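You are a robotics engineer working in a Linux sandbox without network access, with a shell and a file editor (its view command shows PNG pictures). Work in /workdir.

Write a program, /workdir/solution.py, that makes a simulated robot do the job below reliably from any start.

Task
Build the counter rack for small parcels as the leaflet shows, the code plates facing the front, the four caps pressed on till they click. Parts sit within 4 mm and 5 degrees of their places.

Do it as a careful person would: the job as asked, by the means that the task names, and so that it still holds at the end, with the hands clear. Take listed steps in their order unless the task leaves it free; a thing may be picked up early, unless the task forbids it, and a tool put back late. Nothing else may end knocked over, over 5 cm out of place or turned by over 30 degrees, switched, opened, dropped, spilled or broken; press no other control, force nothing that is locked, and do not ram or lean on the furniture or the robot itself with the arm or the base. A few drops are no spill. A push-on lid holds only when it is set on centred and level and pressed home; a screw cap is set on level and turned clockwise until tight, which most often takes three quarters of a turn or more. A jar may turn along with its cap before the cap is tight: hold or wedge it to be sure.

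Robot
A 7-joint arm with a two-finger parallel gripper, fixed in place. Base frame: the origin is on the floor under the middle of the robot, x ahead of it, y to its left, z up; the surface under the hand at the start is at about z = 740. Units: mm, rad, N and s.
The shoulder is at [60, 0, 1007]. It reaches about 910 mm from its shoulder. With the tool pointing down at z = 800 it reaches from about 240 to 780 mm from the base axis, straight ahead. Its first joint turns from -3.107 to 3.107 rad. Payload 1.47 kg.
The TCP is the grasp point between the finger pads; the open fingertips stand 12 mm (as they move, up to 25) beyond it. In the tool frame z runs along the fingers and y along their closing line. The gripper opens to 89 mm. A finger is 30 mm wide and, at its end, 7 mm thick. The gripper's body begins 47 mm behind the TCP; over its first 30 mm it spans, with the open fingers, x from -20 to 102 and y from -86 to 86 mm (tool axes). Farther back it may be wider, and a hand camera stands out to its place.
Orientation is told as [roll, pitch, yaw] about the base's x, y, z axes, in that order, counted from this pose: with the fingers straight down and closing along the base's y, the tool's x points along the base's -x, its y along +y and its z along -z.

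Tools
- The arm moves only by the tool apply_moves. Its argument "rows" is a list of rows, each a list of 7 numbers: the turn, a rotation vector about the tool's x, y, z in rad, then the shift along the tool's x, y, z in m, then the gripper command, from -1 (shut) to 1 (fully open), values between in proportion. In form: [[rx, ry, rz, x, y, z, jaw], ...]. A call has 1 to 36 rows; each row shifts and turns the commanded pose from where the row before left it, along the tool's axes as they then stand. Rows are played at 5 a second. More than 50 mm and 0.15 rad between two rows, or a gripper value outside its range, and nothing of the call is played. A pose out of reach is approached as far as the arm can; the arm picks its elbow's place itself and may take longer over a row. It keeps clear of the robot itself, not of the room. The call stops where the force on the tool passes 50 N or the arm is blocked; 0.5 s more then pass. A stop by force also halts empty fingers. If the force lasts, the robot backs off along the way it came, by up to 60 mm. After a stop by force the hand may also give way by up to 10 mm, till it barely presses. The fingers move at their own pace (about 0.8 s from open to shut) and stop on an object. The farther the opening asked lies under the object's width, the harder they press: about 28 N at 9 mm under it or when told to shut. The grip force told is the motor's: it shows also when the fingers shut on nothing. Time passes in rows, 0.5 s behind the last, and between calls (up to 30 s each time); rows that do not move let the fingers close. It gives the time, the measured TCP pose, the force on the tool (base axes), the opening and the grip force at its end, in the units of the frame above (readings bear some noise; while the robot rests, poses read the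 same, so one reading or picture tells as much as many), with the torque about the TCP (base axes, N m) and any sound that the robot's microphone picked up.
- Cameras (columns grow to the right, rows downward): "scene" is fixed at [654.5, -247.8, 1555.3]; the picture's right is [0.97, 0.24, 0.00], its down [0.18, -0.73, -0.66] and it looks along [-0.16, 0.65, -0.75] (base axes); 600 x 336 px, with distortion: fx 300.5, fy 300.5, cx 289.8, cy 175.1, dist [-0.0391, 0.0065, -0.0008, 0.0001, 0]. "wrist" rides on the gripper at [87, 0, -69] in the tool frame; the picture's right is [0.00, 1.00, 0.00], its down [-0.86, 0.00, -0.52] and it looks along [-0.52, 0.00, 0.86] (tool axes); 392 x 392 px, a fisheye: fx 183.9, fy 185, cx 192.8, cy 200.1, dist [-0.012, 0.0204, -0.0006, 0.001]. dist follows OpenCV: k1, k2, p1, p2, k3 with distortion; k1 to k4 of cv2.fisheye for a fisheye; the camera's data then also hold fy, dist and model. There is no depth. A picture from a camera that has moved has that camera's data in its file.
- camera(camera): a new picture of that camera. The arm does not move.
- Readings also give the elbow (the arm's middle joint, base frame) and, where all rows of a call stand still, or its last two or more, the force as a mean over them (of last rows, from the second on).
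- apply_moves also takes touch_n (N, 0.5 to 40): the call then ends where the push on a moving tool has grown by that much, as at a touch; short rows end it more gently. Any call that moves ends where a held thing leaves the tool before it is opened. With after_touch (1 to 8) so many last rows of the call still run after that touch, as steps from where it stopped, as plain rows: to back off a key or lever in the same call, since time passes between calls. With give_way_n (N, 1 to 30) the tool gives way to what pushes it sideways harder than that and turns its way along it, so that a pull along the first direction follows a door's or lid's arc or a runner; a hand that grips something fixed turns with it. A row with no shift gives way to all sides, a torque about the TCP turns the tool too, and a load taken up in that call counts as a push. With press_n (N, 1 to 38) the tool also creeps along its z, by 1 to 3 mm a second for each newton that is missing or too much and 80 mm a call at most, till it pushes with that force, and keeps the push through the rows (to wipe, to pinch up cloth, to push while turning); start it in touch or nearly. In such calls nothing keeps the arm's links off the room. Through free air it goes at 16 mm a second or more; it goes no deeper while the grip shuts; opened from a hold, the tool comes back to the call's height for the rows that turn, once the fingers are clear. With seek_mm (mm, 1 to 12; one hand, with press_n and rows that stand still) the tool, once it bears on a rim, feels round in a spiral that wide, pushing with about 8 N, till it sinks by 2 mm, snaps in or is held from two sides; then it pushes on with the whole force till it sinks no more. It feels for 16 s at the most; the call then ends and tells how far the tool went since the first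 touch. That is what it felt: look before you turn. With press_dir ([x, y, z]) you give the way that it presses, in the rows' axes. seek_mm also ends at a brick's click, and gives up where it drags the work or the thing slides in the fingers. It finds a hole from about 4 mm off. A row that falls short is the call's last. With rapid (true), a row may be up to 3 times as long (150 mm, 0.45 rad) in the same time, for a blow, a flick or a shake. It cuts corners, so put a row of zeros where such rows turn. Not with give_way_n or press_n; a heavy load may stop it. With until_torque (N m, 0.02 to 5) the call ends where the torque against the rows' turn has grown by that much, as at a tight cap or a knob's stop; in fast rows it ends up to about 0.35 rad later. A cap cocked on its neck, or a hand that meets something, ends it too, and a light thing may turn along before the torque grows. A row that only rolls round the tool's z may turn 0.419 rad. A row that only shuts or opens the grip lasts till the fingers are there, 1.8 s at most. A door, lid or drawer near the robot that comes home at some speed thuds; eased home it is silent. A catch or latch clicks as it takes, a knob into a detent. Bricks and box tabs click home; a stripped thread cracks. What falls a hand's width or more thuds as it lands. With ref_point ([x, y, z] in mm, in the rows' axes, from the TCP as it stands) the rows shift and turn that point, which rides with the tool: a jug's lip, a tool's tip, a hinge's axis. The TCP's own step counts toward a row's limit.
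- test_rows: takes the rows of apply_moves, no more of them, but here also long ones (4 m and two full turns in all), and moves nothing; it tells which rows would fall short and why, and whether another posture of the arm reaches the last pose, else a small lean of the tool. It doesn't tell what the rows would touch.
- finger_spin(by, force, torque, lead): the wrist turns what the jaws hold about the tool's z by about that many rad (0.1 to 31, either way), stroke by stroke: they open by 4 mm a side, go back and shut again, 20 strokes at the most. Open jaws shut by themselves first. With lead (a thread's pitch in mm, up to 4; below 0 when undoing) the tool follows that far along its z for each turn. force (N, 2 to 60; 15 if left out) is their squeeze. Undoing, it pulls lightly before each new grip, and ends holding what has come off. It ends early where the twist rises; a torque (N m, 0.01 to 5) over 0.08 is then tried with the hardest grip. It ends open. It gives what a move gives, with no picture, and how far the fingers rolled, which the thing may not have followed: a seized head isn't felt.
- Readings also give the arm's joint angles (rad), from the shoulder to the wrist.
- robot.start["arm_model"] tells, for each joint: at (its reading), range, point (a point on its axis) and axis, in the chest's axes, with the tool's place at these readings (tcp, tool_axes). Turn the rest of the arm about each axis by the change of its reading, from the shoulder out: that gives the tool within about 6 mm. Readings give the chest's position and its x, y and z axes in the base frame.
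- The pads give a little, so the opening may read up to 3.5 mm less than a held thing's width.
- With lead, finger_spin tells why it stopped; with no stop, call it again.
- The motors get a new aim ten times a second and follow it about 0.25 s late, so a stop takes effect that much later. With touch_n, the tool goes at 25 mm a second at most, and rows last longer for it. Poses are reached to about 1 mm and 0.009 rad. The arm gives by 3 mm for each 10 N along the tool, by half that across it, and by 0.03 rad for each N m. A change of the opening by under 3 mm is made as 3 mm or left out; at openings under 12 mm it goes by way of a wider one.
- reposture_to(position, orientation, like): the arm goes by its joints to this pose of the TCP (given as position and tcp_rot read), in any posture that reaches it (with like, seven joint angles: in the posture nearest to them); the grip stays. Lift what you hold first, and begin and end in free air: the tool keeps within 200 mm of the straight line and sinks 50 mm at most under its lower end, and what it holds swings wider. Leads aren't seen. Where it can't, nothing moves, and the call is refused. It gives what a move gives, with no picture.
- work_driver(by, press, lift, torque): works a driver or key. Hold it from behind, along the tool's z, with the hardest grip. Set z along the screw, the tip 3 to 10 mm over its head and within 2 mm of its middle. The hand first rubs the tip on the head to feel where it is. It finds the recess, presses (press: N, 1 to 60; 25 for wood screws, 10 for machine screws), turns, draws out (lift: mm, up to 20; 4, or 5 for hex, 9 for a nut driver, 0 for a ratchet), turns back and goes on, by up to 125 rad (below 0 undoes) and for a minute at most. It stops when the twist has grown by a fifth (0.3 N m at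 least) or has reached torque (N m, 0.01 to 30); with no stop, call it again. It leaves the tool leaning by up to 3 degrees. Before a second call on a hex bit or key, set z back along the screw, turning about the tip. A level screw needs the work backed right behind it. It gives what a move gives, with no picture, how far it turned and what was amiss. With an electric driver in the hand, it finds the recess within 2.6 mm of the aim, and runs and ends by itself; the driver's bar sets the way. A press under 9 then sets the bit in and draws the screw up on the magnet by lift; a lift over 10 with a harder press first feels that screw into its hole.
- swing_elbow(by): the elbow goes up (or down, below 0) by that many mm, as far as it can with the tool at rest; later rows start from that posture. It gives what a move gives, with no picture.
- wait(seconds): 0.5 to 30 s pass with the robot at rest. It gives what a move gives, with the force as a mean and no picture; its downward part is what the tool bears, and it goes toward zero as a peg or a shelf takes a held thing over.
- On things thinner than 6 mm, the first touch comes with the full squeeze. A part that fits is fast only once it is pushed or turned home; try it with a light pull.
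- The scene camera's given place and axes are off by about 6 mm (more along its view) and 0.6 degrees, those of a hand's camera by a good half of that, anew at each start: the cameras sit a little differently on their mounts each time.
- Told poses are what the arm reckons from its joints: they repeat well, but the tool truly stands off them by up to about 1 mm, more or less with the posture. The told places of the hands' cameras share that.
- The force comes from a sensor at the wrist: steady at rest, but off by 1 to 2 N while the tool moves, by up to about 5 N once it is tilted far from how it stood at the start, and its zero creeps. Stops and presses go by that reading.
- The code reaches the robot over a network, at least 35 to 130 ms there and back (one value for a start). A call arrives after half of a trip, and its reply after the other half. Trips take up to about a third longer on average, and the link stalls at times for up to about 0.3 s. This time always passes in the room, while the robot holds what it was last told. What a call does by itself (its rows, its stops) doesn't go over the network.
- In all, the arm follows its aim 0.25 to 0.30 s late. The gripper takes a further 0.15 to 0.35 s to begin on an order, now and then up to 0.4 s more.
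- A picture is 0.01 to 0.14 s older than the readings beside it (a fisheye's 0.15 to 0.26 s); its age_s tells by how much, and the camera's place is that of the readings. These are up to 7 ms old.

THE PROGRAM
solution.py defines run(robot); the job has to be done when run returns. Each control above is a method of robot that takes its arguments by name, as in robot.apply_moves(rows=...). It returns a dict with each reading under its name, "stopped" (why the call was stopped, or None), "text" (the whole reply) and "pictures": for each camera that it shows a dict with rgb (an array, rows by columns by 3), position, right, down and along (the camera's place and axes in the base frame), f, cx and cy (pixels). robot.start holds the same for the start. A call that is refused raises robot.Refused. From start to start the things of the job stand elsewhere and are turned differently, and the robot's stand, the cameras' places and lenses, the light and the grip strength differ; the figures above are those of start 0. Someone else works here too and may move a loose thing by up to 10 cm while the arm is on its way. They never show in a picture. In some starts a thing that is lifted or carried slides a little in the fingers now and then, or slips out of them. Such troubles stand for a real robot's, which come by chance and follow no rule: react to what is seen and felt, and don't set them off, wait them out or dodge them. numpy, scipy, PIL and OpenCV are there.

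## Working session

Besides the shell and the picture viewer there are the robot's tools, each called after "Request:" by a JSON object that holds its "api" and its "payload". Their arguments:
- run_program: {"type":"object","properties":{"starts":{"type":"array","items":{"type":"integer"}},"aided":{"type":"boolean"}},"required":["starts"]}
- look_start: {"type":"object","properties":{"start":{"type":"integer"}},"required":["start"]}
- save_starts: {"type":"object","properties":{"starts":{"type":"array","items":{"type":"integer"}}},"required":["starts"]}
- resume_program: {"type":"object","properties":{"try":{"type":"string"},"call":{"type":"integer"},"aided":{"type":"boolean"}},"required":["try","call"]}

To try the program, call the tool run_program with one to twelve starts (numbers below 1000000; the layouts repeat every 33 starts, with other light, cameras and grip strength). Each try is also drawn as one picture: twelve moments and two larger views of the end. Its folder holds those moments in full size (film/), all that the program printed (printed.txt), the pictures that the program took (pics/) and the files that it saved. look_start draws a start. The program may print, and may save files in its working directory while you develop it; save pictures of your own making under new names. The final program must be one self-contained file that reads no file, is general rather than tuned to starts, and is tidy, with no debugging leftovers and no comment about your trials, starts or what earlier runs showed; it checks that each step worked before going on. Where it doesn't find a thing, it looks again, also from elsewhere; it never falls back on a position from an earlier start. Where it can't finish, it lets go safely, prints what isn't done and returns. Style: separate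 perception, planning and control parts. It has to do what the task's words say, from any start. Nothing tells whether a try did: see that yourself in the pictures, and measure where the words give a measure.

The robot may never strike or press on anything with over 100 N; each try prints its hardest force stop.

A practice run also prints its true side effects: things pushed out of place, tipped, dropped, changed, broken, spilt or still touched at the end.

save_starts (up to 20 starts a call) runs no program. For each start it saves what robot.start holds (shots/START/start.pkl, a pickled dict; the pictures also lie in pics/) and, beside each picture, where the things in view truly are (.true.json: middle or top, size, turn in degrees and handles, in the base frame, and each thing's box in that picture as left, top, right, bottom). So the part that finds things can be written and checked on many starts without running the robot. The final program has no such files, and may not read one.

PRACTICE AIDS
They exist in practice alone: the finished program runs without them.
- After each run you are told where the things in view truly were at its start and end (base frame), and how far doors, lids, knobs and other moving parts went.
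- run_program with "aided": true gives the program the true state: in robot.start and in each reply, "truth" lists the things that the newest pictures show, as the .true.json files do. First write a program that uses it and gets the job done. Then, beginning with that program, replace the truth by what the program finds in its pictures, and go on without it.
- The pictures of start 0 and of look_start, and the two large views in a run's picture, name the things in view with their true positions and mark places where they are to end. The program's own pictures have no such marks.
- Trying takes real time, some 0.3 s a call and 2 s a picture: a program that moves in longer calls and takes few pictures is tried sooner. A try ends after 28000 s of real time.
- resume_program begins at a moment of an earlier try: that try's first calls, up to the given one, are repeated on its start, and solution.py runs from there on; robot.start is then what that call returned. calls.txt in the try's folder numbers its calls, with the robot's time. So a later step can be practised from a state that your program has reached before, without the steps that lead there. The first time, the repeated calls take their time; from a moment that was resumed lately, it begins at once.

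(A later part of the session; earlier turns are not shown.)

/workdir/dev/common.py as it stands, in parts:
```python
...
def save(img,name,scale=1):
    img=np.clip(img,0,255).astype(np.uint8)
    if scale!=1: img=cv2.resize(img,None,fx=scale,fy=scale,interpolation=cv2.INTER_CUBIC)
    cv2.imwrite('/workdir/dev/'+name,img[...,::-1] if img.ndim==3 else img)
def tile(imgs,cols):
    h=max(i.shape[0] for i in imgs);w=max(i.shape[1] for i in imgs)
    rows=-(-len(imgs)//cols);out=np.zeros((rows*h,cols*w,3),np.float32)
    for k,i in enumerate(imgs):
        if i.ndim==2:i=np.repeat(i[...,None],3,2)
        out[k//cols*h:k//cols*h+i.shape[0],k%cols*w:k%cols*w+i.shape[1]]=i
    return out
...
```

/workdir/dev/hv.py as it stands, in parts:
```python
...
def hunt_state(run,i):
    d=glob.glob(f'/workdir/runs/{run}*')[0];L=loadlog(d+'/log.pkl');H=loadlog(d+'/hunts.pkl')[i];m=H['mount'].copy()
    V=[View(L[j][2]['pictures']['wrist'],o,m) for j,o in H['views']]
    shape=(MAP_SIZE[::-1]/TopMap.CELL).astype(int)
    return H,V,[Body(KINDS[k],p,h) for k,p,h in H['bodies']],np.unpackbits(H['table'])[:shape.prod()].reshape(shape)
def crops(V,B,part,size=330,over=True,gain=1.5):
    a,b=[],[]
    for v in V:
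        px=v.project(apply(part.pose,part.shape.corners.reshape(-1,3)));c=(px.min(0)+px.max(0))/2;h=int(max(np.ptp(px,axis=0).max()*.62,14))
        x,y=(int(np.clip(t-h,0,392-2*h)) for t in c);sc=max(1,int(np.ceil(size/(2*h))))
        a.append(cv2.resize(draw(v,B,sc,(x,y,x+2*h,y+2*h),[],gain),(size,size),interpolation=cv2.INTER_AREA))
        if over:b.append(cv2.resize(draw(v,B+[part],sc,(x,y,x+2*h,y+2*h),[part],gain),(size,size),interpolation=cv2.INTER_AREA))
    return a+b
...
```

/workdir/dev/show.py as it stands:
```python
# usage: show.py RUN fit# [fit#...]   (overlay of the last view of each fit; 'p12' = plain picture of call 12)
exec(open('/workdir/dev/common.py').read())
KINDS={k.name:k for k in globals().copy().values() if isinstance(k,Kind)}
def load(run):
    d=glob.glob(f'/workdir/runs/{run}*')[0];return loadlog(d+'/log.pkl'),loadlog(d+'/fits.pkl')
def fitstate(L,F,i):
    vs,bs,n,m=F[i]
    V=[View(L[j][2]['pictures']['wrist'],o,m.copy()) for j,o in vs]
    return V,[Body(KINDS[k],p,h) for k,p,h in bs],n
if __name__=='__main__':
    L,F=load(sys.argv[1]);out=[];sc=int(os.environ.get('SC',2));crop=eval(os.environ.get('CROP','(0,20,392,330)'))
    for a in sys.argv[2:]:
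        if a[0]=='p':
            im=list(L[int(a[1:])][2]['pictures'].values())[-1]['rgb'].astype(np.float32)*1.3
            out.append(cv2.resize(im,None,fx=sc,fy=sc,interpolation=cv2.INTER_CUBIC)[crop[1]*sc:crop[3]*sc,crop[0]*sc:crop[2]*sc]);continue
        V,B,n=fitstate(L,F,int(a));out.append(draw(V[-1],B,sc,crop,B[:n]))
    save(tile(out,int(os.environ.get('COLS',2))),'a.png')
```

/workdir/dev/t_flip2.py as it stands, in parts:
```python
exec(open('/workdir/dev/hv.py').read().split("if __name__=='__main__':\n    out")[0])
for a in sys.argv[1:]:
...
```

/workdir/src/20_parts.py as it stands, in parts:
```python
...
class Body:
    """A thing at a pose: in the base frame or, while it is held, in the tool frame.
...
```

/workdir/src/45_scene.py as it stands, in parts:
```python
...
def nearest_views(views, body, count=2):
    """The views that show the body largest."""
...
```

```bash
cd /workdir && for r in 029_start5 029_start11 029_start17; do echo == $r; grep -nE "TROUBLE|EXAMINED|hunt#|slipped|left the tool" runs/$r/log.txt | cut -c1-230 | head -16; done; cat dev/hv.py
```

```text
== 029_start5
43:[ 66   148] TROUBLE the divider slipped out of the fingers
44:PRINT Looking again: the divider slipped out of the fingers.
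45:[ 77   166]   hunt#0 divider r 220 1.22 [612. 311. 754.] up[-0.6  0.8  0.2]; 1.22 [612. 311. 755.] up[ 0.6 -0.8 -0.2]; 1.20 [612. 311. 754.] up[ 0.6 -0.8 -0.2]
46:[ 85   199]   hunt#1 divider r 75 1.30 [612. 312. 754.] up[ 0.6 -0.8 -0.2]; 1.29 [612. 311. 754.] up[-0.6  0.8  0.2]; 1.28 [612. 312. 754.] up[ 0.6 -0.8 -0.2]
48:[ 85   199]   EXAMINED 1.28 [612. 311. 754.] up[-0.6  0.8  0.2]
50:[ 85   199] TROUBLE the divider cannot be gripped where it is
54:[ 97   231] TROUBLE the divider cannot be gripped where it is
57:[108   258] TROUBLE the divider cannot be gripped where it is
60:[119   284] TROUBLE the divider cannot be gripped where it is
63:[130   312] TROUBLE the divider cannot be gripped where it is
67:[142   340] TROUBLE the divider cannot be gripped where it is
70:[153   368] TROUBLE the divider cannot be gripped where it is
73:[164   394] TROUBLE the divider cannot be gripped where it is
76:[175   421] TROUBLE the divider cannot be gripped where it is
79:[186   448] TROUBLE the divider cannot be gripped where it is
82:[197   476] TROUBLE the divider cannot be gripped where it is
== 029_start11
3:[ 23    74]   hunt#0 shelf panel r 220 0.32 [700. 572. 809.] up[ 0.2  0.2 -1. ]; 0.22 [706. 577. 819.] up[-0. -0. -1.]; 0.20 [717. 560. 825.] up[ 0.  -0.1 -1. ]
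4:[ 31   109]   hunt#1 shelf panel r 145 0.33 [700. 570. 808.] up[ 0.2  0.2 -1. ]; 0.32 [702. 568. 822.] up[ 0.3  0.3 -0.9]; 0.25 [692. 576. 819.] up[-0.  -0.4  0.9]
6:[ 31   109]   EXAMINED 0.33 [700. 570. 808.] up[ 0.2  0.2 -1. ]
7:[ 40   141]   hunt#2 shelf panel r 2000 0.37 [952. 161. 792.] up[ 0.7 -0.7 -0.2]; 0.29 [952. 162. 797.] up[ 0.7 -0.7 -0.1]; 0.21 [1009.  159.  752.] up[-0.1  0.1  1. ]
8:[ 49   179]   hunt#3 shelf panel r 145 0.35 [914. 129. 800.] up[ 0.7 -0.7 -0.1]; 0.30 [913. 129. 799.] up[ 0.7 -0.7 -0.1]; 0.26 [976. 128. 753.] up[-0.1  0.1  1. ]
10:[ 49   179]   EXAMINED 0.18 [913. 130. 799.] up[-0.7  0.7  0.1]
36:[ 84   260] TROUBLE the divider slipped out of the fingers
37:PRINT Looking again: the divider slipped out of the fingers.
38:[ 95   276]   hunt#4 shelf panel r 220 0.29 [474. 499. 769.] up[-0.1  0.  -1. ]; 0.20 [474. 501. 766.] up[-0.2 -0.2 -1. ]; 0.19 [469. 466. 759.] up[-0.2  0.1 -1. ]
39:[103   313]   hunt#5 shelf panel r 2000 0.28 [1060.  203.  755.] up[-0.1  0.  -1. ]; 0.24 [1012.  164.  752.] up[-0.1  0.1  1. ]; 0.23 [1072.  231.  758.] up[ 0.1 -0.  -1. ]
40:[112   346]   hunt#6 divider r 220 1.20 [526. 410. 765.] up[-0.6  0.7 -0.4]; 1.18 [525. 410. 766.] up[-0.6  0.7 -0.4]; 1.18 [525. 410. 766.] up[-0.6  0.7 -0.4]
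41:[121   372]   hunt#7 divider r 75 1.49 [525. 411. 765.] up[-0.6  0.7 -0.3]; 1.49 [525. 411. 765.] up[-0.6  0.7 -0.3]; 1.49 [525. 411. 765.] up[-0.6  0.7 -0.3]
43:[121   372]   EXAMINED 1.49 [525. 411. 765.] up[-0.6  0.7 -0.3]
45:[121   372] TROUBLE the divider cannot be gripped where it is
47:[132   401]   hunt#8 shelf panel r 220 0.28 [688. 581. 788.] up[ 0.  0. -1.]; 0.28 [675. 582. 815.] up[ 0.3 -0.2  0.9]; 0.25 [686. 580. 786.] up[-0.1  0.  -1. ]
48:[140   437]   hunt#9 shelf panel r 2000 0.34 [1077.  272.  758.] up[ 0.1  0.2 -1. ]; 0.24 [1076.  239.  755.] up[-0.1 -0.   1. ]; 0.23 [174. 465. 850.] up[-0.6 -0.8 -0.1]
== 029_start17
12:[ 33    98] TROUBLE the green code plate slipped out of the fingers
13:PRINT Looking again: the green code plate slipped out of the fingers.
14:[ 35   103] TROUBLE the arm was stopped: out of reach
18:[ 48   117]   hunt#0 green code plate r 220 0.41 [462. 226. 764.] up[-0.2 -0.2 -1. ]; 0.37 [462. 225. 763.] up[-0.  -0.3 -1. ]; 0.36 [449. 236. 758.] up[-0.2 -0.2 -1. ]
19:[ 56   148]   hunt#1 green code plate r 57 0.94 [466. 236. 746.] up[-0.6 -0.8  0. ]; 0.85 [466. 236. 746.] up[-0.6 -0.8 -0.1]; 0.54 [448. 249. 744.] up[-0.6 -0.8  0. ]
21:[ 56   148]   EXAMINED 1.15 [467. 236. 746.] up[0.6 0.8 0. ]
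127:[176   381] TROUBLE the post slipped out of the fingers
128:PRINT Looking again: the post slipped out of the fingers.
129:[187   395]   hunt#2 post r 220 0.45 [367. 509. 847.] up[-0.1 -0.   1. ]; 0.40 [365. 509. 847.] up[-0.  0.  1.]; 0.26 [496. 590. 798.] up[ 0.5 -0.8  0.2]
130:[195   430]   hunt#3 post r 109 0.51 [362. 509. 844.] up[0. 0. 1.]; 0.36 [450. 664. 911.] up[-0.5 -0.5  0.7]; 0.35 [360. 508. 848.] up[-0. -0.  1.]
132:[195   430]   EXAMINED 0.58 [362. 508. 843.] up[0. 0. 1.]
133:[204   461]   hunt#4 post r 2000 0.57 [362. 509. 843.] up[0. 0. 1.]; 0.42 [362. 510. 847.] up[-0.  0.  1.]; 0.27 [495. 591. 795.] up[ 0.6 -0.7  0.2]
135:[213   492] TROUBLE a post was not found
137:[224   511]   hunt#5 post r 220 0.48 [347. 691. 977.] up[-0.4 -0.7  0.6]; 0.40 [383. 727. 948.] up[-0.7 -0.5  0.6]; 0.40 [352. 696. 977.] up[-0.5 -0.6  0.6]
138:[232   545]   hunt#6 post r 109 0.32 [429. 748. 912.] up[-0.8 -0.1  0.6]; 0.26 [424. 732. 920.] up[-0.8  0.5  0.4]; 0.25 [372. 730. 985.] up[ 0.2  0.2 -1. ]
140:[232   545]   EXAMINED 0.32 [429. 748. 912.] up[-0.8 -0.1  0.6]
# usage: hv.py RUN hunt# [k]  -> crops round the found part in each view, plain above and overlaid below
exec(open('/workdir/dev/show.py').read().split("if __name__")[0])
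def hunt_state(run,i):
    d=glob.glob(f'/workdir/runs/{run}*')[0];L=loadlog(d+'/log.pkl');H=loadlog(d+'/hunts.pkl')[i];m=H['mount'].copy()
    V=[View(L[j][2]['pictures']['wrist'],o,m) for j,o in H['views']]
    shape=(MAP_SIZE[::-1]/TopMap.CELL).astype(int)
    return H,V,[Body(KINDS[k],p,h) for k,p,h in H['bodies']],np.unpackbits(H['table'])[:shape.prod()].reshape(shape)
def crops(V,B,part,size=330,over=True,gain=1.5):
    a,b=[],[]
    for v in V:
        px=v.project(apply(part.pose,part.shape.corners.reshape(-1,3)));c=(px.min(0)+px.max(0))/2;h=int(max(np.ptp(px,axis=0).max()*.62,14))
        x,y=(int(np.clip(t-h,0,392-2*h)) for t in c);sc=max(1,int(np.ceil(size/(2*h))))
        a.append(cv2.resize(draw(v,B,sc,(x,y,x+2*h,y+2*h),[],gain),(size,size),interpolation=cv2.INTER_AREA))
        if over:b.append(cv2.resize(draw(v,B+[part],sc,(x,y,x+2*h,y+2*h),[part],gain),(size,size),interpolation=cv2.INTER_AREA))
    return a+b
if __name__=='__main__':
    out=[]
    for i in sys.argv[2:]:
        H,V,B,T=hunt_state(sys.argv[1],int(i));part=Body(KINDS[H['kind']],H.get('final',H['found'][0][1]))
        out+=crops(nearest_views(V,part,4),B,part,int(os.environ.get('S',330)),os.environ.get('O','1')=='1',float(os.environ.get('G',1.5)))
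    save(tile(out,4),'a.png')
```

```bash
cd /workdir && cat src/20_parts.py
```

```text
# ======================================================================================
# The kit and the hand. Each part has its origin in the middle of its foot, x along the rack,
# y towards the rack's back and z up, as it sits in the finished rack.
# ======================================================================================

TABLE = (92, 106, 86)
LILAC = (118, 116, 128)
RED = (137, 52, 43)
WHITE = (160, 160, 160)
STEEL = (165, 163, 160)
BLUE = (38, 56, 86)
YELLOW = (145, 112, 28)
GREEN = (66, 115, 80)
PURPLE = (78, 52, 95)
BROWN = (95, 79, 70)
CREAM = (185, 182, 164)
DARK = (54, 55, 55)

POST_X, POST_Y = 125.2, 62.2
CORNERS = list(itertools.product((-1, 1), repeat=2))
DECK, SOCKET_TOP, SLOT_TOP = 16.0, 44.0, 26.5
LOWER_SLOTS, UPPER_SLOTS = (-56.25, 0.0, 56.25), (-38.0, 38.0)
BASE_POCKET_Y, BEAM_POCKET_Y = -74.2, -12.2
POST_LENGTH, COLLAR_TOP = 175.0, 84.0
BEAM_HEIGHT, LEDGE_TOP, POCKET_FLOOR, POCKET_TOP = 26.0, 16.0, 3.0, 13.2
PANEL_DECK, PANEL_HEIGHT = 8.2, 19.0
CAP_HEIGHT, CAP_DEPTH = 14.5, 10.0
TRAY_DECK, TRAY_TOP, STAND_DECK, STAND_TOP = 5.0, 14.5, 5.0, 27.5
TRAY_SLOTS = (-80.0, -40.0, 0.0, 40.0, 80.0)
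TRAY_POCKETS = ((-52.0, -115.3), (52.0, -115.3))
STAND_SOCKETS = [(26.0 * i, 28.0 * j) for i, j in CORNERS]
MAX_OPENING = 89.0


def base_blocks():
    blocks = block(142, 82, (0, DECK - 0.4), LILAC)
    for i, j in CORNERS:
        blocks += tube(i * POST_X, j * POST_Y, (10.2, 10.2), 2.5, (DECK - 0.4, SOCKET_TOP), LILAC)
    for x in LOWER_SLOTS:
        blocks += tube(x, 0, (3.2, 52.2), 2.4, (DECK - 0.4, SLOT_TOP), LILAC)
    return blocks + tube(0, BASE_POCKET_Y, (33.6, 3.4), 2.0, (DECK - 0.4, 25.8), LILAC)


def sleeve_blocks(height, colour):
    return [b for x in (-POST_X, POST_X) for b in tube(x, 0, (8.9, 8.9), 3.0, (0, height), colour)]


def beam_blocks(colour):
    """A bar with a sleeve at each end and a ledge for the shelf on its +y side."""
    return (sleeve_blocks(BEAM_HEIGHT, colour) + block(113.3, 5.9, (0.2, BEAM_HEIGHT - 0.2), colour)
            + block(113.3, (5.9, 13), (12.5, LEDGE_TOP - 0.2), colour))


def front_beam_blocks():
    return beam_blocks(RED) + tube(0, BEAM_POCKET_Y, (33.7, 2.95), 2.0, (0.4, POCKET_TOP), LILAC)


def panel_blocks():
    ribs = [b for x in UPPER_SLOTS for b in tube(x, 0, (3.1, 52), 2.6, (PANEL_DECK, PANEL_HEIGHT), LILAC)]
    return block(112.2, 55.3, (0, 3), LILAC, foot_inset=(3, 3)) + block(112.2, 55.3, (3, PANEL_DECK), LILAC) + ribs


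def post_blocks():
    return bevelled(8, 8, POST_LENGTH, STEEL, (3, 3)) + block(11, 11, (COLLAR_TOP - 2, COLLAR_TOP), STEEL)


def wire_back_blocks():
    blocks = sleeve_blocks(33.5, BLUE) + block(30, 4, (32, 52), BLUE)
    blocks += block(113.3, 1.7, (3, 6.5), BLUE) + block(110, 0.9, (26.5, 28.3), BLUE)
    for side in (-1, 1):
        blocks += block((30 * side, 112 * side), 1.7, (48.5, 52), BLUE)
        blocks += block((108.5 * side, 112 * side), 1.7, (6.5, 48.5), BLUE)
    for x in range(-100, 101, 20):
        blocks += block((x - 0.9, x + 0.9), 0.9, (6.5, 48.5), BLUE)
    return blocks


def plate_blocks(colour):
    """A code plate, with its label on the -y face."""
    return bevelled(32, 1.95, 36, colour, (1.8, 0)) + block(26.5, (-2.0, -1.95), (14, 32), WHITE)


def divider_blocks():
    return (block(1.5, 50, (0, 1.5), YELLOW, foot_inset=(0, 1.5)) + block(1.5, 50, (1.5, 42), YELLOW)
            + block(1.5, 50, (42, 46), YELLOW, top_inset=(0, 4)))


def cap_blocks():
    return (tube(0, 0, (8.3, 8.3), 3.2, (0, CAP_DEPTH), DARK) + block(11.5, 11.5, (CAP_DEPTH, 13.3), DARK)
            + block(11.5, 11.5, (13.3, CAP_HEIGHT), DARK, top_inset=(1.2, 1.2)))


def tray_blocks():
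    blocks = block(97.6, (-139.5, 60), (0, TRAY_DECK), BROWN)
    for x in TRAY_SLOTS:
        blocks += tube(x, 0, (3.6, 53.5), 2.2, (TRAY_DECK, TRAY_TOP), BROWN)
    for x, y in TRAY_POCKETS:
        blocks += tube(x, y, (35, 4.2), 2.2, (TRAY_DECK, TRAY_TOP), BROWN)
    return blocks


def stand_blocks():
    blocks = block(46, 48, (0, STAND_DECK), BROWN)
    for x, y in STAND_SOCKETS:
        blocks += tube(x, y, (10.7, 10.7), 3.3, (STAND_DECK, STAND_TOP), BROWN)
    return blocks


def placed_blocks(blocks, places):
    return [(apply(at, corners), colour) for at in places for corners, colour in blocks]


def leaflet_blocks():
    strips = [b for z in range(0, 297, 27) for b in block(210, 1.5, (z, z + 27), CREAM)]
    return placed_blocks(strips, [pose(rotation=turn(X * -0.47))])


class Grip:
    """A place for the fingers: a point on the part's surface, with z out of it and y along the closing line."""

    def __init__(self, point, across, width, depths, out=Z):
        self.at = pose(point, np.c_[np.cross(across, out), across, out])
        self.width, self.depths = width, depths


def card_handles(along, length, height, thickness):
    """Grips for a flat part that has tumbled: by its faces from any edge, and by its edges from either face."""
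    normal, grips = np.cross(Z, along), []
    for side in (-1, 1):
        for station in (0, length / 2 - 18, 18 - length / 2):
            grips += [Grip(along * station + Z * height * (side > 0), normal, thickness, (20, 9), Z * side),
                      Grip(along * station + Z * height / 2 + normal * side * thickness / 2, Z, height,
                           (thickness - 1.2,), normal * side)]
        for level in (height / 2, height - 12):
            grips.append(Grip(along * side * length / 2 + Z * level, normal, thickness, (20, 9), along * side))
            if length < MAX_OPENING - 15:
                grips.append(Grip(Z * level + normal * side * thickness / 2, along, length, (thickness - 1.2,),
                                  normal * side))
    return grips


class Kind:
    """A kind of thing: its shape, the turns that leave it the same, and how it can be gripped and laid down.

    `grips` suit it as it comes and `handles` serve where they do not; `lies` are turns in which it stays on a table;
    `flips` are the turns after which it takes up much the same room: none, foot up, end for end, and both.
    """

    def __init__(self, name, blocks, turns=1, grips=(), handles=(), lies=(0 * X,), stencil=None, piece=6.0, holes=()):
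        self.name, self.shape, self.grips, self.handles = name, Shape(blocks, piece, holes), list(grips), list(handles)
        self.symmetries = [flat_pose(0, 0, 0, 2 * np.pi * k / turns) for k in range(turns)]
        self.lies = [turn(vector) for vector in lies]
        centre = pose(Z * self.shape.middle)
        self.flips = [centre @ pose(rotation=turn(axis * np.pi)) @ inverse(centre)
                      for axis in (0 * X, X, Z, Y)[:4 if turns == 1 else 2]]
        self.stencil = stencil or [b for b in blocks if b[1] == blocks[0][1]]


def beam_kind(name, blocks):
    handles = [Grip((x, side * 5.9, BEAM_HEIGHT / 2), Z, BEAM_HEIGHT, (13,), Y * side)
               for x in (0, -50, 50) for side in (-1, 1)]
    return Kind(name, blocks, 1, [Grip((x, 0, BEAM_HEIGHT), Y, 11.8, (8.5,)) for x in (0, -25, 25)],
                handles + [Grip((x, 0, 0), Y, 11.8, (11,), -Z) for x in (-55, 55)], (0 * X, X * QUARTER, -X * QUARTER))


def plate_kind(name, colour):
    return Kind(name, plate_blocks(colour), 1, [Grip((0, 0, 36), Y, 3.9, (22, 16, 9))], card_handles(X, 64, 36, 3.9),
                (X * QUARTER, -X * QUARTER))


BASE = Kind("base", base_blocks(), 1, [Grip((x, 0, SLOT_TOP), X, 11.2, (9,)) for x in LOWER_SLOTS])
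FRONT_BEAM, REAR_BEAM = beam_kind("front beam", front_beam_blocks()), beam_kind("rear beam", beam_blocks(WHITE))
GREEN_PLATE, PURPLE_PLATE = plate_kind("green code plate", GREEN), plate_kind("purple code plate", PURPLE)
PANEL = Kind("shelf panel", panel_blocks(), 2, [Grip((x, 0, PANEL_HEIGHT), X, 11.4, (9,)) for x in UPPER_SLOTS])
POST = Kind("post", post_blocks(), 4, [Grip(Z * POST_LENGTH, across, 16, (48, 34)) for across in (X, Y)],
            [Grip(side * 8 + Z * z, np.cross(Z, side), 16, (14,), side) for side in SIDES for z in (20, 45, 125, 155)]
            + [Grip(0 * Z, across, 16, (34,), -Z) for across in (X, Y)], [X * QUARTER],
            holes=[(side * 8 + Z * z, side) for side in SIDES for z in range(26, 159, 12)])
WIRE_BACK = Kind("wire back", wire_back_blocks(), 2, [Grip((x, 0, 52), Y, 8, (19,)) for x in (0, -15, 15)],
                 [Grip((x, 0, 33.5), Y, 23.8, (22,)) for x in (-POST_X, POST_X)])
DIVIDER = Kind("divider", divider_blocks(), 2,
               [Grip((0, y, 46), X, 3.1, (31, 22)) for y in (0, -20, 20)], card_handles(Y, 100, 46, 3.1), [Y * QUARTER])
CAP = Kind("cap", cap_blocks(), 4, [Grip(Z * CAP_HEIGHT, across, 23, (11.5,)) for across in (X, Y)],
           [Grip(side * 11.5 + Z * CAP_HEIGHT / 2, across, width, (15,), side)
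            for side in SIDES for across, width in ((np.cross(Z, side), 23), (Z, CAP_HEIGHT))]
           + [Grip(side * offset + Z * CAP_HEIGHT * (end > 0), np.cross(Z, side), 23, (12.5,), Z * end)
              for side in SIDES for offset, end in ((0, -1), (11.5, -1), (11.5, 1))], (0 * X, X * QUARTER), piece=4.0)
CAP_TOP = [Grip(Z * CAP_HEIGHT, across, 0, (0.01,)) for across in (X, Y)]

TRAY = Kind("tray", tray_blocks(), stencil=block(97, (-139, -60), (0, 8), BROWN) + block(85, 52, (5, 50), YELLOW))
STAND = Kind("stand", stand_blocks(), 2, stencil=block(46, 48, (0, STAND_TOP), BROWN))
TRESTLE = Kind("trestle", block((-75.5, -64.5), 45, (0, 14.8), BROWN) + block((64.5, 75.5), 45, (0, 14.8), BROWN)
               + block(64.5, 8, (0, 4), BROWN), 2)
LEAFLET = Kind("leaflet", leaflet_blocks(), piece=12.0,
               stencil=block(208, (0, 30), (0, 1), CREAM) + block(240, (-30, 0), (0, 1), TABLE)
               + block((215, 240), 30, (0, 1), TABLE) + block((-240, -215), 30, (0, 1), TABLE))
HOLDERS = (BASE, LEAFLET, TRAY, STAND)
KIT = {PANEL: 1, FRONT_BEAM: 1, REAR_BEAM: 1, WIRE_BACK: 1, POST: 4, DIVIDER: 5, GREEN_PLATE: 1, PURPLE_PLATE: 1, CAP: 4}
CONTENTS = {TRAY: [(DIVIDER, flat_pose(x, 0, TRAY_DECK)) for x in TRAY_SLOTS],
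            STAND: [(POST, flat_pose(x, y, STAND_DECK)) for x, y in STAND_SOCKETS]}


def fingertip_reach(opening):
    """How far the fingertips stand beyond the TCP."""
    return np.interp(opening, (0, 30, 44, 67, MAX_OPENING), (25, 25, 24, 19.8, 12.5))


@functools.cache
def hand_shape(opening):
    """Fingers, links, body, camera and wrist in the tool frame."""
    tip, inner = fingertip_reach(opening), opening / 2
    blocks = (block(21, 52, (-77, -47), WHITE) + block(38, 54, (-150, -77), WHITE)
              + block(50, 50, (-290, -150), WHITE) + block((-58, -38), 30, (-135, -77), DARK)
              + block((72, 104), 22, (-105, -49), DARK) + block((38, 72), 10, (-135, -85), DARK))
    for side in (-1, 1):
        for near, far, thickness in ((0, 20, 7), (20, 36, 10), (36, 43, 13), (43, 56, 19)):
            blocks += block(15, (side * inner, side * (inner + thickness)), (tip - far, tip - near), DARK)
        blocks += block(18, (side * inner, side * (inner + 34)), (-47, min(tip - 56, -44)), DARK)
        blocks += block(18, (side * 52, side * max(inner + 42, 66)), (-100, -47), DARK)
    return Shape(blocks, piece=8.0)


class Body:
    """A thing at a pose: in the base frame or, while it is held, in the tool frame.

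    `leads` tell, for each flip of its kind, how much the evidence so far favours this pose over the flipped one.
    """

    def __init__(self, kind, at, held=False, shape=None, carrier=None):
        self.kind, self.shape, self.pose, self.held, self.carrier = kind, shape or kind.shape, at, held, carrier
        self.leads = np.array([0, np.inf, np.inf, np.inf])[:len(kind.flips) if kind else 1]

    @property
    def middle(self):
        return apply(self.pose, self.shape.middle)
```

```bash
cd /workdir && S=300 G=1.5 python - <<'E'
import sys
sys.argv=['x']
exec(open('/workdir/dev/hv.py').read().split("if __name__")[0].replace('__name__','"x"'))
out=[]
for r,i in (('029_start5',1),('029_start11',7),('029_start17',3)):
    H,V,B,T=hunt_state(r,i);part=Body(KINDS[H['kind']],H.get('final',H['found'][0][1]))
    out+=crops(nearest_views(V,part,4),B,part,300,False,1.5)
save(tile(out,4),'a.png')
E
```

```text
Traceback (most recent call last):
  File "<stdin>", line 3, in <module>
  File "<string>", line 2
    exec(open('/workdir/dev/show.py').read().split("
                                                   ^
SyntaxError: unterminated string literal (detected at line 2)
```

View /workdir/dev/a.png

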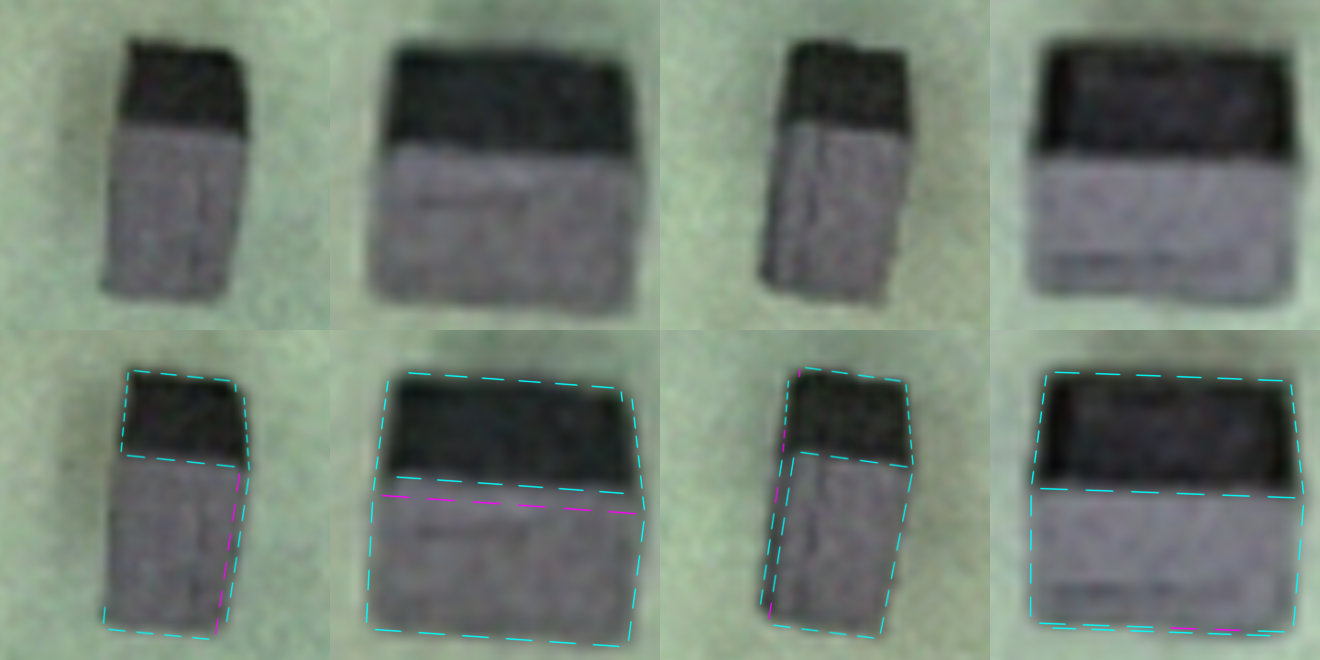

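```bash
cd /workdir && cat > dev/hv2.py <<'E'
# usage: hv2.py RUN:hunt# ... -> one row of crops for each
src=open('/workdir/dev/hv.py').read();exec(src[:src.rindex("if __name__")])
out=[]
for a in sys.argv[1:]:
    r,i=a.split(':');H,V,B,T=hunt_state(r,int(i));part=Body(KINDS[H['kind']],H.get('final',H['found'][0][1]))
    out+=crops(nearest_views(V,part,4),B,part,int(os.environ.get('S',300)),os.environ.get('O','0')=='1',1.5)
save(tile(out,4),'a.png')
E
python dev/hv2.py 029_start5:1 029_start11:7 029_start17:3 && echo done
```

```text
done
```

View /workdir/dev/a.png

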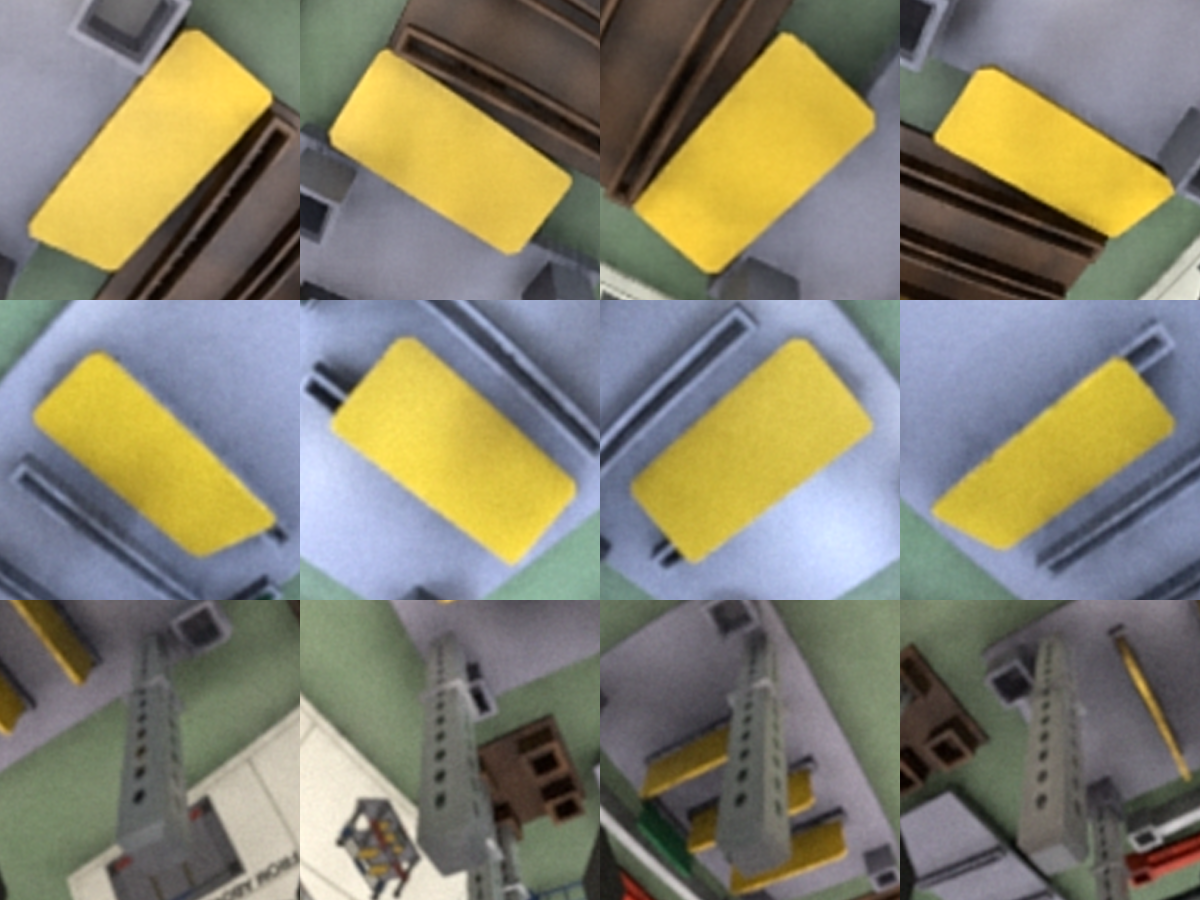

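```bash
cd /workdir && cat src/40_search.py && cat dev/t_plan.py && head -3 runs/029_start11/log.txt | cut -c1-400 && ls dev
```

```text
# ======================================================================================
# Perception: the search for things on the table by their colour and outline
# ======================================================================================

PALETTE = (TABLE, LILAC, WHITE, RED, BLUE, YELLOW, GREEN, PURPLE, BROWN, CREAM, DARK)
MAP_CORNER, MAP_SIZE = np.array([-150.0, -750.0]), np.array([1200.0, 1800.0])


def map_at(cells, points):
    """The values that a map of the whole area, of any fineness, has under the points."""
    rows, columns = cells.shape
    steps = np.rint((points[..., :2] - MAP_CORNER) * (columns / MAP_SIZE[0])).astype(int)
    return cells[steps[..., 1].clip(0, rows - 1), steps[..., 0].clip(0, columns - 1)]


def colour_shares(image):
    """How much each pixel looks like each colour of the palette, with the table as the grey card."""
    green = (image[..., 1] > 1.1 * image[..., ::2].max(-1)) & (image[..., 1] > 45)
    if green.sum() > 2000:
        image = image * np.array(TABLE, np.float32) / np.median(image[green], axis=0)
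    palette = np.array(PALETTE, np.float32)
    square, along = (image ** 2).sum(-1, keepdims=True), image @ palette.T
    darkest = np.where([colour in (RED, BLUE, YELLOW, BROWN, DARK) for colour in PALETTE], 0.45, 0.7)
    lightest = np.where([colour in (RED, BLUE, YELLOW, GREEN, PURPLE) for colour in PALETTE], 1.7, 1.25)
    scale = np.clip(along / (palette ** 2).sum(1), darkest.astype(np.float32), lightest.astype(np.float32))
    miss = (square - 2 * scale * along + scale ** 2 * (palette ** 2).sum(1)) / (square + 900)
    likeness = (1 + miss / 0.05 ** 2) ** -3
    return likeness / (likeness.sum(-1, keepdims=True) + 1e-3)


class TopMap:
    """Several views laid out as the table seen from above."""

    CELL = 4.0

    def __init__(self, views, table=None):
        self.views = views
        columns, rows = (np.arange(0, size, self.CELL) for size in MAP_SIZE)
        self.grid = np.stack(np.meshgrid(columns, rows, [0.0]), -1)[:, :, 0] + np.r_[MAP_CORNER, 0]
        self.shares = [colour_shares(view.image) for view in views]
        self.weights = [self.weight_of(view) for view in views]
        self.table = self.find_table() if table is None else table

    def weight_of(self, view):
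        points = self.grid[::3, ::3] + Z * (TABLE_Z + 15)
        hidden = view.render([view.hand], points.reshape(-1, 3))[2].reshape(points.shape[:2]) >= 0
        clear = cv2.erode((view.shows(view.project(points)) & ~hidden).astype(np.float32), np.ones((3, 3)))
        weight = clear * (400 / np.linalg.norm(points - view.camera[:3, 3], axis=-1)) ** 4
        return cv2.resize(weight.astype(np.float32), self.grid.shape[1::-1])

    def layer(self, colour, heights):
        """The share of a colour over each cell, as a mean over the heights and the views."""
        total = np.zeros(self.grid.shape[:2], np.float32)
        for view, shares, weight in zip(self.views, self.shares, self.weights):
            image, seen = shares[..., PALETTE.index(WHITE if colour == STEEL else colour)].copy(), weight > 0
            for height in heights:
                total[seen] += weight[seen] * view.sample(view.project(self.grid[seen] + Z * height), image)
        return total / (len(heights) * (sum(self.weights) + 0.01))

    def find_table(self):
        """The cells of the table: the rectangle whose sides lie along the sharpest borders of its colour."""
        green = cv2.morphologyEx((self.layer(TABLE, [TABLE_Z]) > 0.7).astype(np.uint8), cv2.MORPH_OPEN, np.ones((5, 5)))

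        def profile(angle):
            steps = np.rint(self.grid @ turn(Z * angle)[:, 0] / (2 * self.CELL)).astype(int)
            steps -= steps.min()
            return steps, np.bincount(steps[green > 0], minlength=steps.max() + 1)

        angle = max(np.radians(np.arange(0.5, 90)),
                    key=lambda a: sum((np.diff(profile(a + b)[1]) ** 2).sum() for b in (0, QUARTER)))
        table = np.ones_like(green)
        for steps, counts in (profile(angle), profile(angle + QUARTER)):
            full = np.flatnonzero(counts >= 0.25 * counts.max())
            table &= (steps >= full[0]) & (steps <= full[-1])
        return table

    def footprint(self, corners, origin, size):
        """The share of each cell that lies under the blocks, in a grid of that origin and size."""
        fine = np.zeros(4 * np.array(size), np.uint8)
        for points in corners:
            pixels = np.rint((points[:, :2] - origin) * 4 / self.CELL + 1.5).astype(np.int32)
            cv2.fillConvexPoly(fine, cv2.convexHull(pixels), 1)
        return cv2.resize(fine.astype(np.float32), size[::-1], interpolation=cv2.INTER_AREA)

    def kernel(self, corners, rim):
        """Positive on the blocks' footprint and negative on a rim round it."""
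        half = int(np.linalg.norm(corners[..., :2], axis=-1).max() / self.CELL) + 5
        inside = self.footprint(corners, -half * self.CELL, (2 * half + 1,) * 2)
        ring = cv2.dilate(inside, np.ones((9, 9))) - cv2.dilate(inside, np.ones((3, 3)))
        return inside / inside.sum() - rim * ring / ring.sum()

    def candidates(self, kind, rest, count, taken):
        """The likeliest (score, pose) of a thing that lies as in `rest`, away from the bodies in `taken`."""
        free = self.table.astype(np.float32)
        for body in taken:
            free *= 1 - self.footprint(apply(body.pose, body.shape.corners), MAP_CORNER, free.shape)
        colours = sorted({colour for _, colour in kind.stencil})
        groups = [apply(rest, [corners for corners, own in kind.stencil if own == colour]) for colour in colours]
        radius = max(np.linalg.norm(corners[..., :2], axis=-1).max() for corners in groups)
        yaws = np.arange(0, 2 * np.pi if len(colours) > 1 else np.pi, min(0.26, 8 / radius))
        scores = np.zeros((len(yaws), *free.shape), np.float32)
        for colour, corners in zip(colours, groups):
            low, high = corners[..., 2].min(), corners[..., 2].max()
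            layer = self.layer(colour, low + (high - low) * np.array([0.15, 0.5, 0.85])) * free / len(colours)
            for score, yaw in zip(scores, yaws):
                kernel = self.kernel(corners @ turn(Z * yaw).T, rim=len(colours) == 1)
                score += cv2.filter2D(layer, -1, kernel, borderType=cv2.BORDER_CONSTANT)
        best, found = scores.max(0), []
        while len(found) < count and best.max() > 0.1:
            row, column = np.unravel_index(best.argmax(), best.shape)
            x, y, _ = self.grid[row, column]
            found.append((best[row, column], flat_pose(x, y, 0, yaws[scores[:, row, column].argmax()]) @ rest))
            cv2.circle(best, (int(column), int(row)), int(np.clip(0.3 * radius, 20, 40) / self.CELL), 0, -1)
        return found


exec(open('/workdir/dev/show.py').read().split("if __name__")[0])
def world(run,call=None):
    d=glob.glob(f'/workdir/runs/{run}*')[0];L=loadlog(d+'/log.pkl');S=loadlog(d+'/states.pkl');S=S[call or max(S)]
    sc=Scene();B=sc.bodies=[Body(KINDS[n],p) for n,p,_ in S['bodies']]
    for b,(_,_,c) in zip(B,S['bodies']):b.carrier=None if c is None else B[c]
    steps=leaflet_steps(sc.of(BASE)[0])
    for t,(i,y) in zip(steps,S['steps']):t.part,t.symmetry=(None if i is None else B[i]),y
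    cams=[i for i in range(len(L)) if L[i][0]=='camera'][:5]
    sc.table=TopMap([View(L[i][2]['pictures']['wrist'],89,S['mount']) for i in cams]).table
    P=Planner(Kinematics(L[0][2]));return sc,steps,P,Layout(P,sc)
def chain(P,lay,sc,part,step):
    t=time.time();R=lay.rests(part);t1=time.time();T=Transfer(P,part,part.kind.grips+part.kind.handles,step,R,sc.bodies);c,g=T.solve()
    out=[]
    for a,i,b in T.chain()[1]:
        g=T.grasps[i];pl=T.stops[b][0];sl=lambda k:round(np.degrees(np.arccos(-(T.poses[k]@g.tool)[2,2])))
        out.append(f"w{g.grip.width:.0f} {sl(a)}>{sl(b)} {'GOAL' if pl is step else pl.holder.kind.name if pl.holder else 'table'}{np.round(T.poses[b][2,:3]).astype(int)}")
    print(part.kind.name,np.round(part.pose[2,:3],1),'cost %.1f'%c,'%.1f+%.1fs'%(t1-t,time.time()-t1),len(R),len(T.reach_tested),len(T.openings),' | '.join(out))
if __name__=='__main__':
  d=glob.glob('/workdir/runs/019_start4*')[0];S=loadlog(d+'/states.pkl');keys=sorted(S)
  rng=np.random.default_rng(1)
  for n in (1,4,11,12,16):
    sc,steps,P,lay=world('019_start4',keys[n-1]);step=steps[n]
    part=[b for b in sc.of(step.kind) if b.carrier is not step.holder][0]
    t=time.time();c,g=P.grasp(part,part.kind.grips,step,sc.bodies);print('nominal',part.kind.name,round(c,2),round(time.time()-t,2),np.degrees(g.tilt),g.depth,g.opening,g.release)
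    part.carrier=None;pl=lay.table_places(part,sc.bodies)
    for k in range(3):
        p=pl[rng.integers(len(pl))];part.pose=p.target
        if part.kind is CAP and k==2:part.pose=flat_pose(*part.middle[:2],754.5)@pose(rotation=turn(X*np.pi))
        chain(P,lay,sc,part,step)
[  4     8] ELBOW 0.881
[ 21    70] ELBOW 0.26
[ 23    74]   hunt#0 shelf panel r 220 0.32 [700. 572. 809.] up[ 0.2  0.2 -1. ]; 0.22 [706. 577. 819.] up[-0. -0. -1.]; 0.20 [717. 560. 825.] up[ 0.  -0.1 -1. ]
_all.py
_res.py
a.png
aid.py
b.png
c.png
common.py
d.png
dbg.py
drop.py
e.png
e1.py
e2.py
e3.py
e4.py
e5.py
e6.py
e7.py
ed.py
fit1.pkl
fit1.py
fit2.pkl
fit2.py
h1.py
hv.py
hv2.py
l1.py
lg.sh
lib.py
lint.py
m.py
m2.py
mk.sh
model.py
p1.py
params.py
pshapes.py
q.py
rec.py
res.py
s1.py
s2.py
s3.py
s4.py
s5.py
s6.py
show.py
t_flip.py
t_flip2.py
t_hunt.py
t_plan.py
v1.py
v2.py
v3.py
x1.py
x2.py
x3.py
z1.py
z2.py
z3.py
z4.py
z5.py
z6.py
```

```bash
cd /workdir && cat dev/dbg.py | cut -c1-260
```

```text
# ---- development hooks ----
import pickle as _pickle, traceback as _tb, time as _time
_pr=print
def print(*a):
    _LOG.append('PRINT '+' '.join(map(str,a)))
np.set_printoptions(precision=1,suppress=True,linewidth=200)
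_LOG=[];_FITS=[];_G={}
def _p(*a):
    _LOG.append(f"[{len(_G['rec'].log)-1:3d} {_G['job'].arm.reading.get('clock',0):5.0f}] "+' '.join(str(x) for x in a))
class _Rec:
    def __init__(s,robot):
        s._r=robot;s.start=dict(robot.start);s.Refused=robot.Refused
        if 'wrist' not in s.start.get('pictures',{}):s.start['pictures']=robot.camera(camera='wrist')['pictures']
        s.log=[('start',{},s.start)]
    def __getattr__(s,name):
        f=getattr(s._r,name)
        def call(**kw):
            r=f(**kw);s.log.append((name,kw,r));return r
        return call
def _tw(t): return '('+' '.join(f'{v:.1f}' for v in t[:3])+' | '+' '.join(f'{v:.1f}' for v in np.degrees(t[3:]))+')'
_fit=fit
def fit(views,scene,freedoms,*a,**k):
    r=_fit(views,scene,freedoms,*a,**k)
    if _G.get('verbose'):
        _FITS.append(([(v.index,round(v.opening)) for v in views],[(b.kind.name,b.pose,b.held) for b in list(dict.fromkeys([b for f in freedoms for b in f.bodies]+list(scene)))],sum(len(f.bodies) for f in freedoms),views[0].mount.copy()))
        _p(f'  fit#{len(_FITS)-1}',*[f"{f.bodies[0].kind.name}{'*'*f.bodies[0].held} {s:.2f} {_tw(f.twist)};" for f,s in zip(freedoms,r)])
    return r
_vi=View.__init__
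def _vinit(s,picture,opening,mount):
    _vi(s,picture,opening,mount);s.index=len(_G['rec'].log)-1;s.opening=opening
View.__init__=_vinit
_follow=Arm.follow
def _fol(s,tools,**k):
    r=_follow(s,tools,**k)
    if _G.get('verbose') and (r or 'touch_n' in k):
        _p('  follow',k,'stop:',str(r)[11:17]+str(r)[19:40] if r else None,'left',_tw(twist_between(tools[-1],s.tool)) if len(tools) else '','F',s.force,'w',s.opening,s.reading.get('heard',''))
    return r
Arm.follow=_fol
def _wrap(cls,name,after):
    f=getattr(cls,name)
    def g(s,*a,**k):
        r=f(s,*a,**k);after(s,r,*a,**k);return r
    setattr(cls,name,g)
def _aft_survey(s,r):
    _G['verbose']=True
    if s.overviews==1:_p('mount',_tw(s.arm.mount),'offset',s.arm.offset)
    _p('SURVEY',*[f"{b.kind.name[:7]} {b.middle[0]:.0f},{b.middle[1]:.0f},{b.middle[2]:.0f} {np.degrees(yaw_of(b.pose)):.0f}/{np.degrees(lean_of(b.pose)):.0f};" for b in s.scene.bodies if b.carrier is None or 'plate' in b.kind.name])
_wrap(Job,'survey',_aft_survey)
def _pl(p): return 'step' if p in _G['job'].steps else (p.holder.kind.name if p.holder else 'table')+str(np.round(p.target[:3,3]))+' up'+str(np.round(p.target[2,:3],1))
def _aft_approach(s,r,part,goal):
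    g=s.grasp;t=part.pose@g.tool
    _p('GRASP',part.kind.name,'at',g.grip.at[:3,3],'out',g.grip.at[:3,2],'w',g.grip.width,'tilt',round(np.degrees(g.tilt)),'slant',round(np.degrees(np.arccos(-t[2,2]))),'depth',round(g.depth,1),'open',g.opening,'->',_pl(g.place))
_wrap(Job,'approach',_aft_approach)
_wrap(Job,'take',lambda s,r,*a,**k:_p('TOOK',s.held.kind.name,'w',s.arm.opening,'F',s.arm.force,'q',np.array(s.arm.reading['joint angles'])[[2,6]]))
_wrap(Job,'lower',lambda s,r,step,goal:_p('LOWER',step.kind.name,r,'height %.1f'%(s.arm.tool[2,3]-goal[2,3]),'q',np.array(s.arm.reading['joint angles'])[[2,6]],s.arm.heard.strip()))
_STATES={};_HUNTS=[]
def _state(s):
    B=s.scene.bodies;ix=lambda b:None if b is None else B.index(b)
    return dict(bodies=[(b.kind.name,b.pose,ix(b.carrier)) for b in B],leads=[b.leads.copy() for b in B],steps=[(ix(t.part),t.symmetry) for t in s.steps],mount=s.arm.mount.copy(),offsets=s.arm.offsets[-9:],table=np.packbits(s.scene.table),shape=s.scene.table.s
def _aft_adv(s,r,step):
    if step.part:_p('SEATED',step.kind.name,_tw(twist_between(s.base.pose@step.seat,step.part.pose@inverse(step.symmetry))))
    _STATES[len(_G['rec'].log)-1]=_state(s)
_wrap(Job,'advance',_aft_adv)
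_wrap(Job,'back_off',lambda s,r:s.parts_found and not s.held and _STATES.__setitem__(len(_G['rec'].log)-1,_state(s)))
_wrap(Job,'set_aside',lambda s,r,part,*a:_p('SET ASIDE',part.kind.name,part.middle))
_wrap(Job,'press',lambda s,r,*a:_p('PRESSED',s.arm.heard))
_wrap(Arm,'raise_elbow',lambda s,r:_p('ELBOW',np.array(s.reading['joint angles'])[2]))
_wrap(Arm,'take_posture',lambda s,r,j:(_p('POSTURE',np.array(s.reading['joint angles']),s.reading['stopped']),_G.setdefault('troubles',[]).append('posture')))
def _hb(e): return f"{e[0]:.2f} {e[1].middle.round()} up{e[1].pose[:3,2]}"
def _aft_parts(h,r,around,radius,likely):
    _HUNTS.append(dict(views=[(v.index,round(v.opening)) for v in h.views],kind=h.kind.name,bodies=[(b.kind.name,b.pose,b.held) for b in h.bodies],mount=h.views[0].mount.copy(),table=np.packbits(_G['job'].scene.table),around=around,radius=radius,likely=likely,
    _p(f'  hunt#{len(_HUNTS)-1}',h.kind.name,'r',round(radius),'; '.join(_hb(e) for e in r[:3]))
_wrap(Hunt,'parts',_aft_parts)
_wrap(Hunt,'right_way_round',lambda h,r,p,last:(_HUNTS[-1].update(final=r[1].pose,last=last.pose),_p('  EXAMINED',_hb(r))))
_wf=weigh_flips
def weigh_flips(views,scene,part):
    b,l=part.pose,part.leads.copy();_wf(views,scene,part)
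    if l[1:].min()<3:_p('  flips',part.kind.name,np.round(l[1:],2).tolist(),'->',np.round(part.leads[1:],2).tolist(),'FLIPPED'*bool(gap(b,part.pose)[1]>1))
_rh=refine_held
def refine_held(view,scene,part,grasp):
    v=_G.get('verbose');_G['verbose']=False;b=grasp.hold
    r=_rh(view,scene,part,grasp);_G['verbose']=v
    _FITS.append(([(view.index,round(view.opening))],[(b.kind.name,b.pose,b.held) for b in list(dict.fromkeys([part]+list(scene)))],1,view.mount.copy()))
    _p(f'  fit#{len(_FITS)-1} held',part.kind.name,'SLID' if abs(r)>3 else 'slid','%.1f'%r,'tell %.2f'%telling_share(view,scene,part,unit(-view.tool[2,:3]*[1,0,1])),_tw(twist_between(b@grasp.pads,part.pose@grasp.pads)))
    if abs(r)>3:_G.setdefault('troubles',[]).append(f'slid {part.kind.name} {r:.0f}')
    return r
_sv=Job.survey
def _surv(s):
    _G['verbose']=False
    try:_sv(s)
    finally:_G['verbose']=True
Job.survey=_surv
_ti=Trouble.__init__
def _tinit(s,*a):
    _ti(s,*a);_p('TROUBLE',*a);_G.setdefault('troubles',[]).append(str(a[0])[4:44])
Trouble.__init__=_tinit
_ji=Job.__init__
def _jinit(s,robot):
    _G['job']=s;_ji(s,robot)
    if _G.get('resume'):
        S=_G['resume'];K={k.name:k for k in globals().copy().values() if isinstance(k,Kind)}
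        B=s.scene.bodies=[Body(K[n],p) for n,p,_ in S['bodies']]
        for b,(_,_,c) in zip(B,S['bodies']):b.carrier=None if c is None else B[c]
        for b,l in zip(B,S.get('leads',[])):b.leads=l
        s.steps=leaflet_steps(s.base);s.scene.last_seen={K[k]:Body(K[k],v if v.ndim==2 else pose(v)) for k,v in S['last'].items()};s.strays=[B[i] for i in S['strays']]
        for t,(i,y) in zip(s.steps,S['steps']):t.part,t.symmetry=(None if i is None else B[i]),y
        s.arm.mount[:]=S['mount'];s.arm.offsets=list(S['offsets']);s.arm.aim=s.arm.tool
        s.scene.table=np.unpackbits(S['table'])[:np.prod(S['shape'])].reshape(S['shape'])
        s.parts_found=s.plates_read=True;s.surveyed=S['surveyed'];_G['verbose']=True
Job.__init__=_jinit
_run=run
def run(robot):
    _G['rec']=rec=_Rec(robot);t=_time.process_time()
    try: _run(rec)
    except Exception as e:
        _LOG.append(_tb.format_exc());_pr('EXC',repr(e)[:200])
    j=_G['job']
    _pr('seated',sum(bool(s.part) for s in j.steps),'calls',len(rec.log),'cpu',round(_time.process_time()-t),'troubles',_G.get('troubles',[])[:12])
    open('log.txt','w').write('\n'.join(_LOG)+'\n')
    _pickle.dump(rec.log,open('log.pkl','wb'));_pickle.dump(_FITS,open('fits.pkl','wb'));_pickle.dump(_STATES,open('states.pkl','wb'));_pickle.dump(_HUNTS,open('hunts.pkl','wb'))
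```

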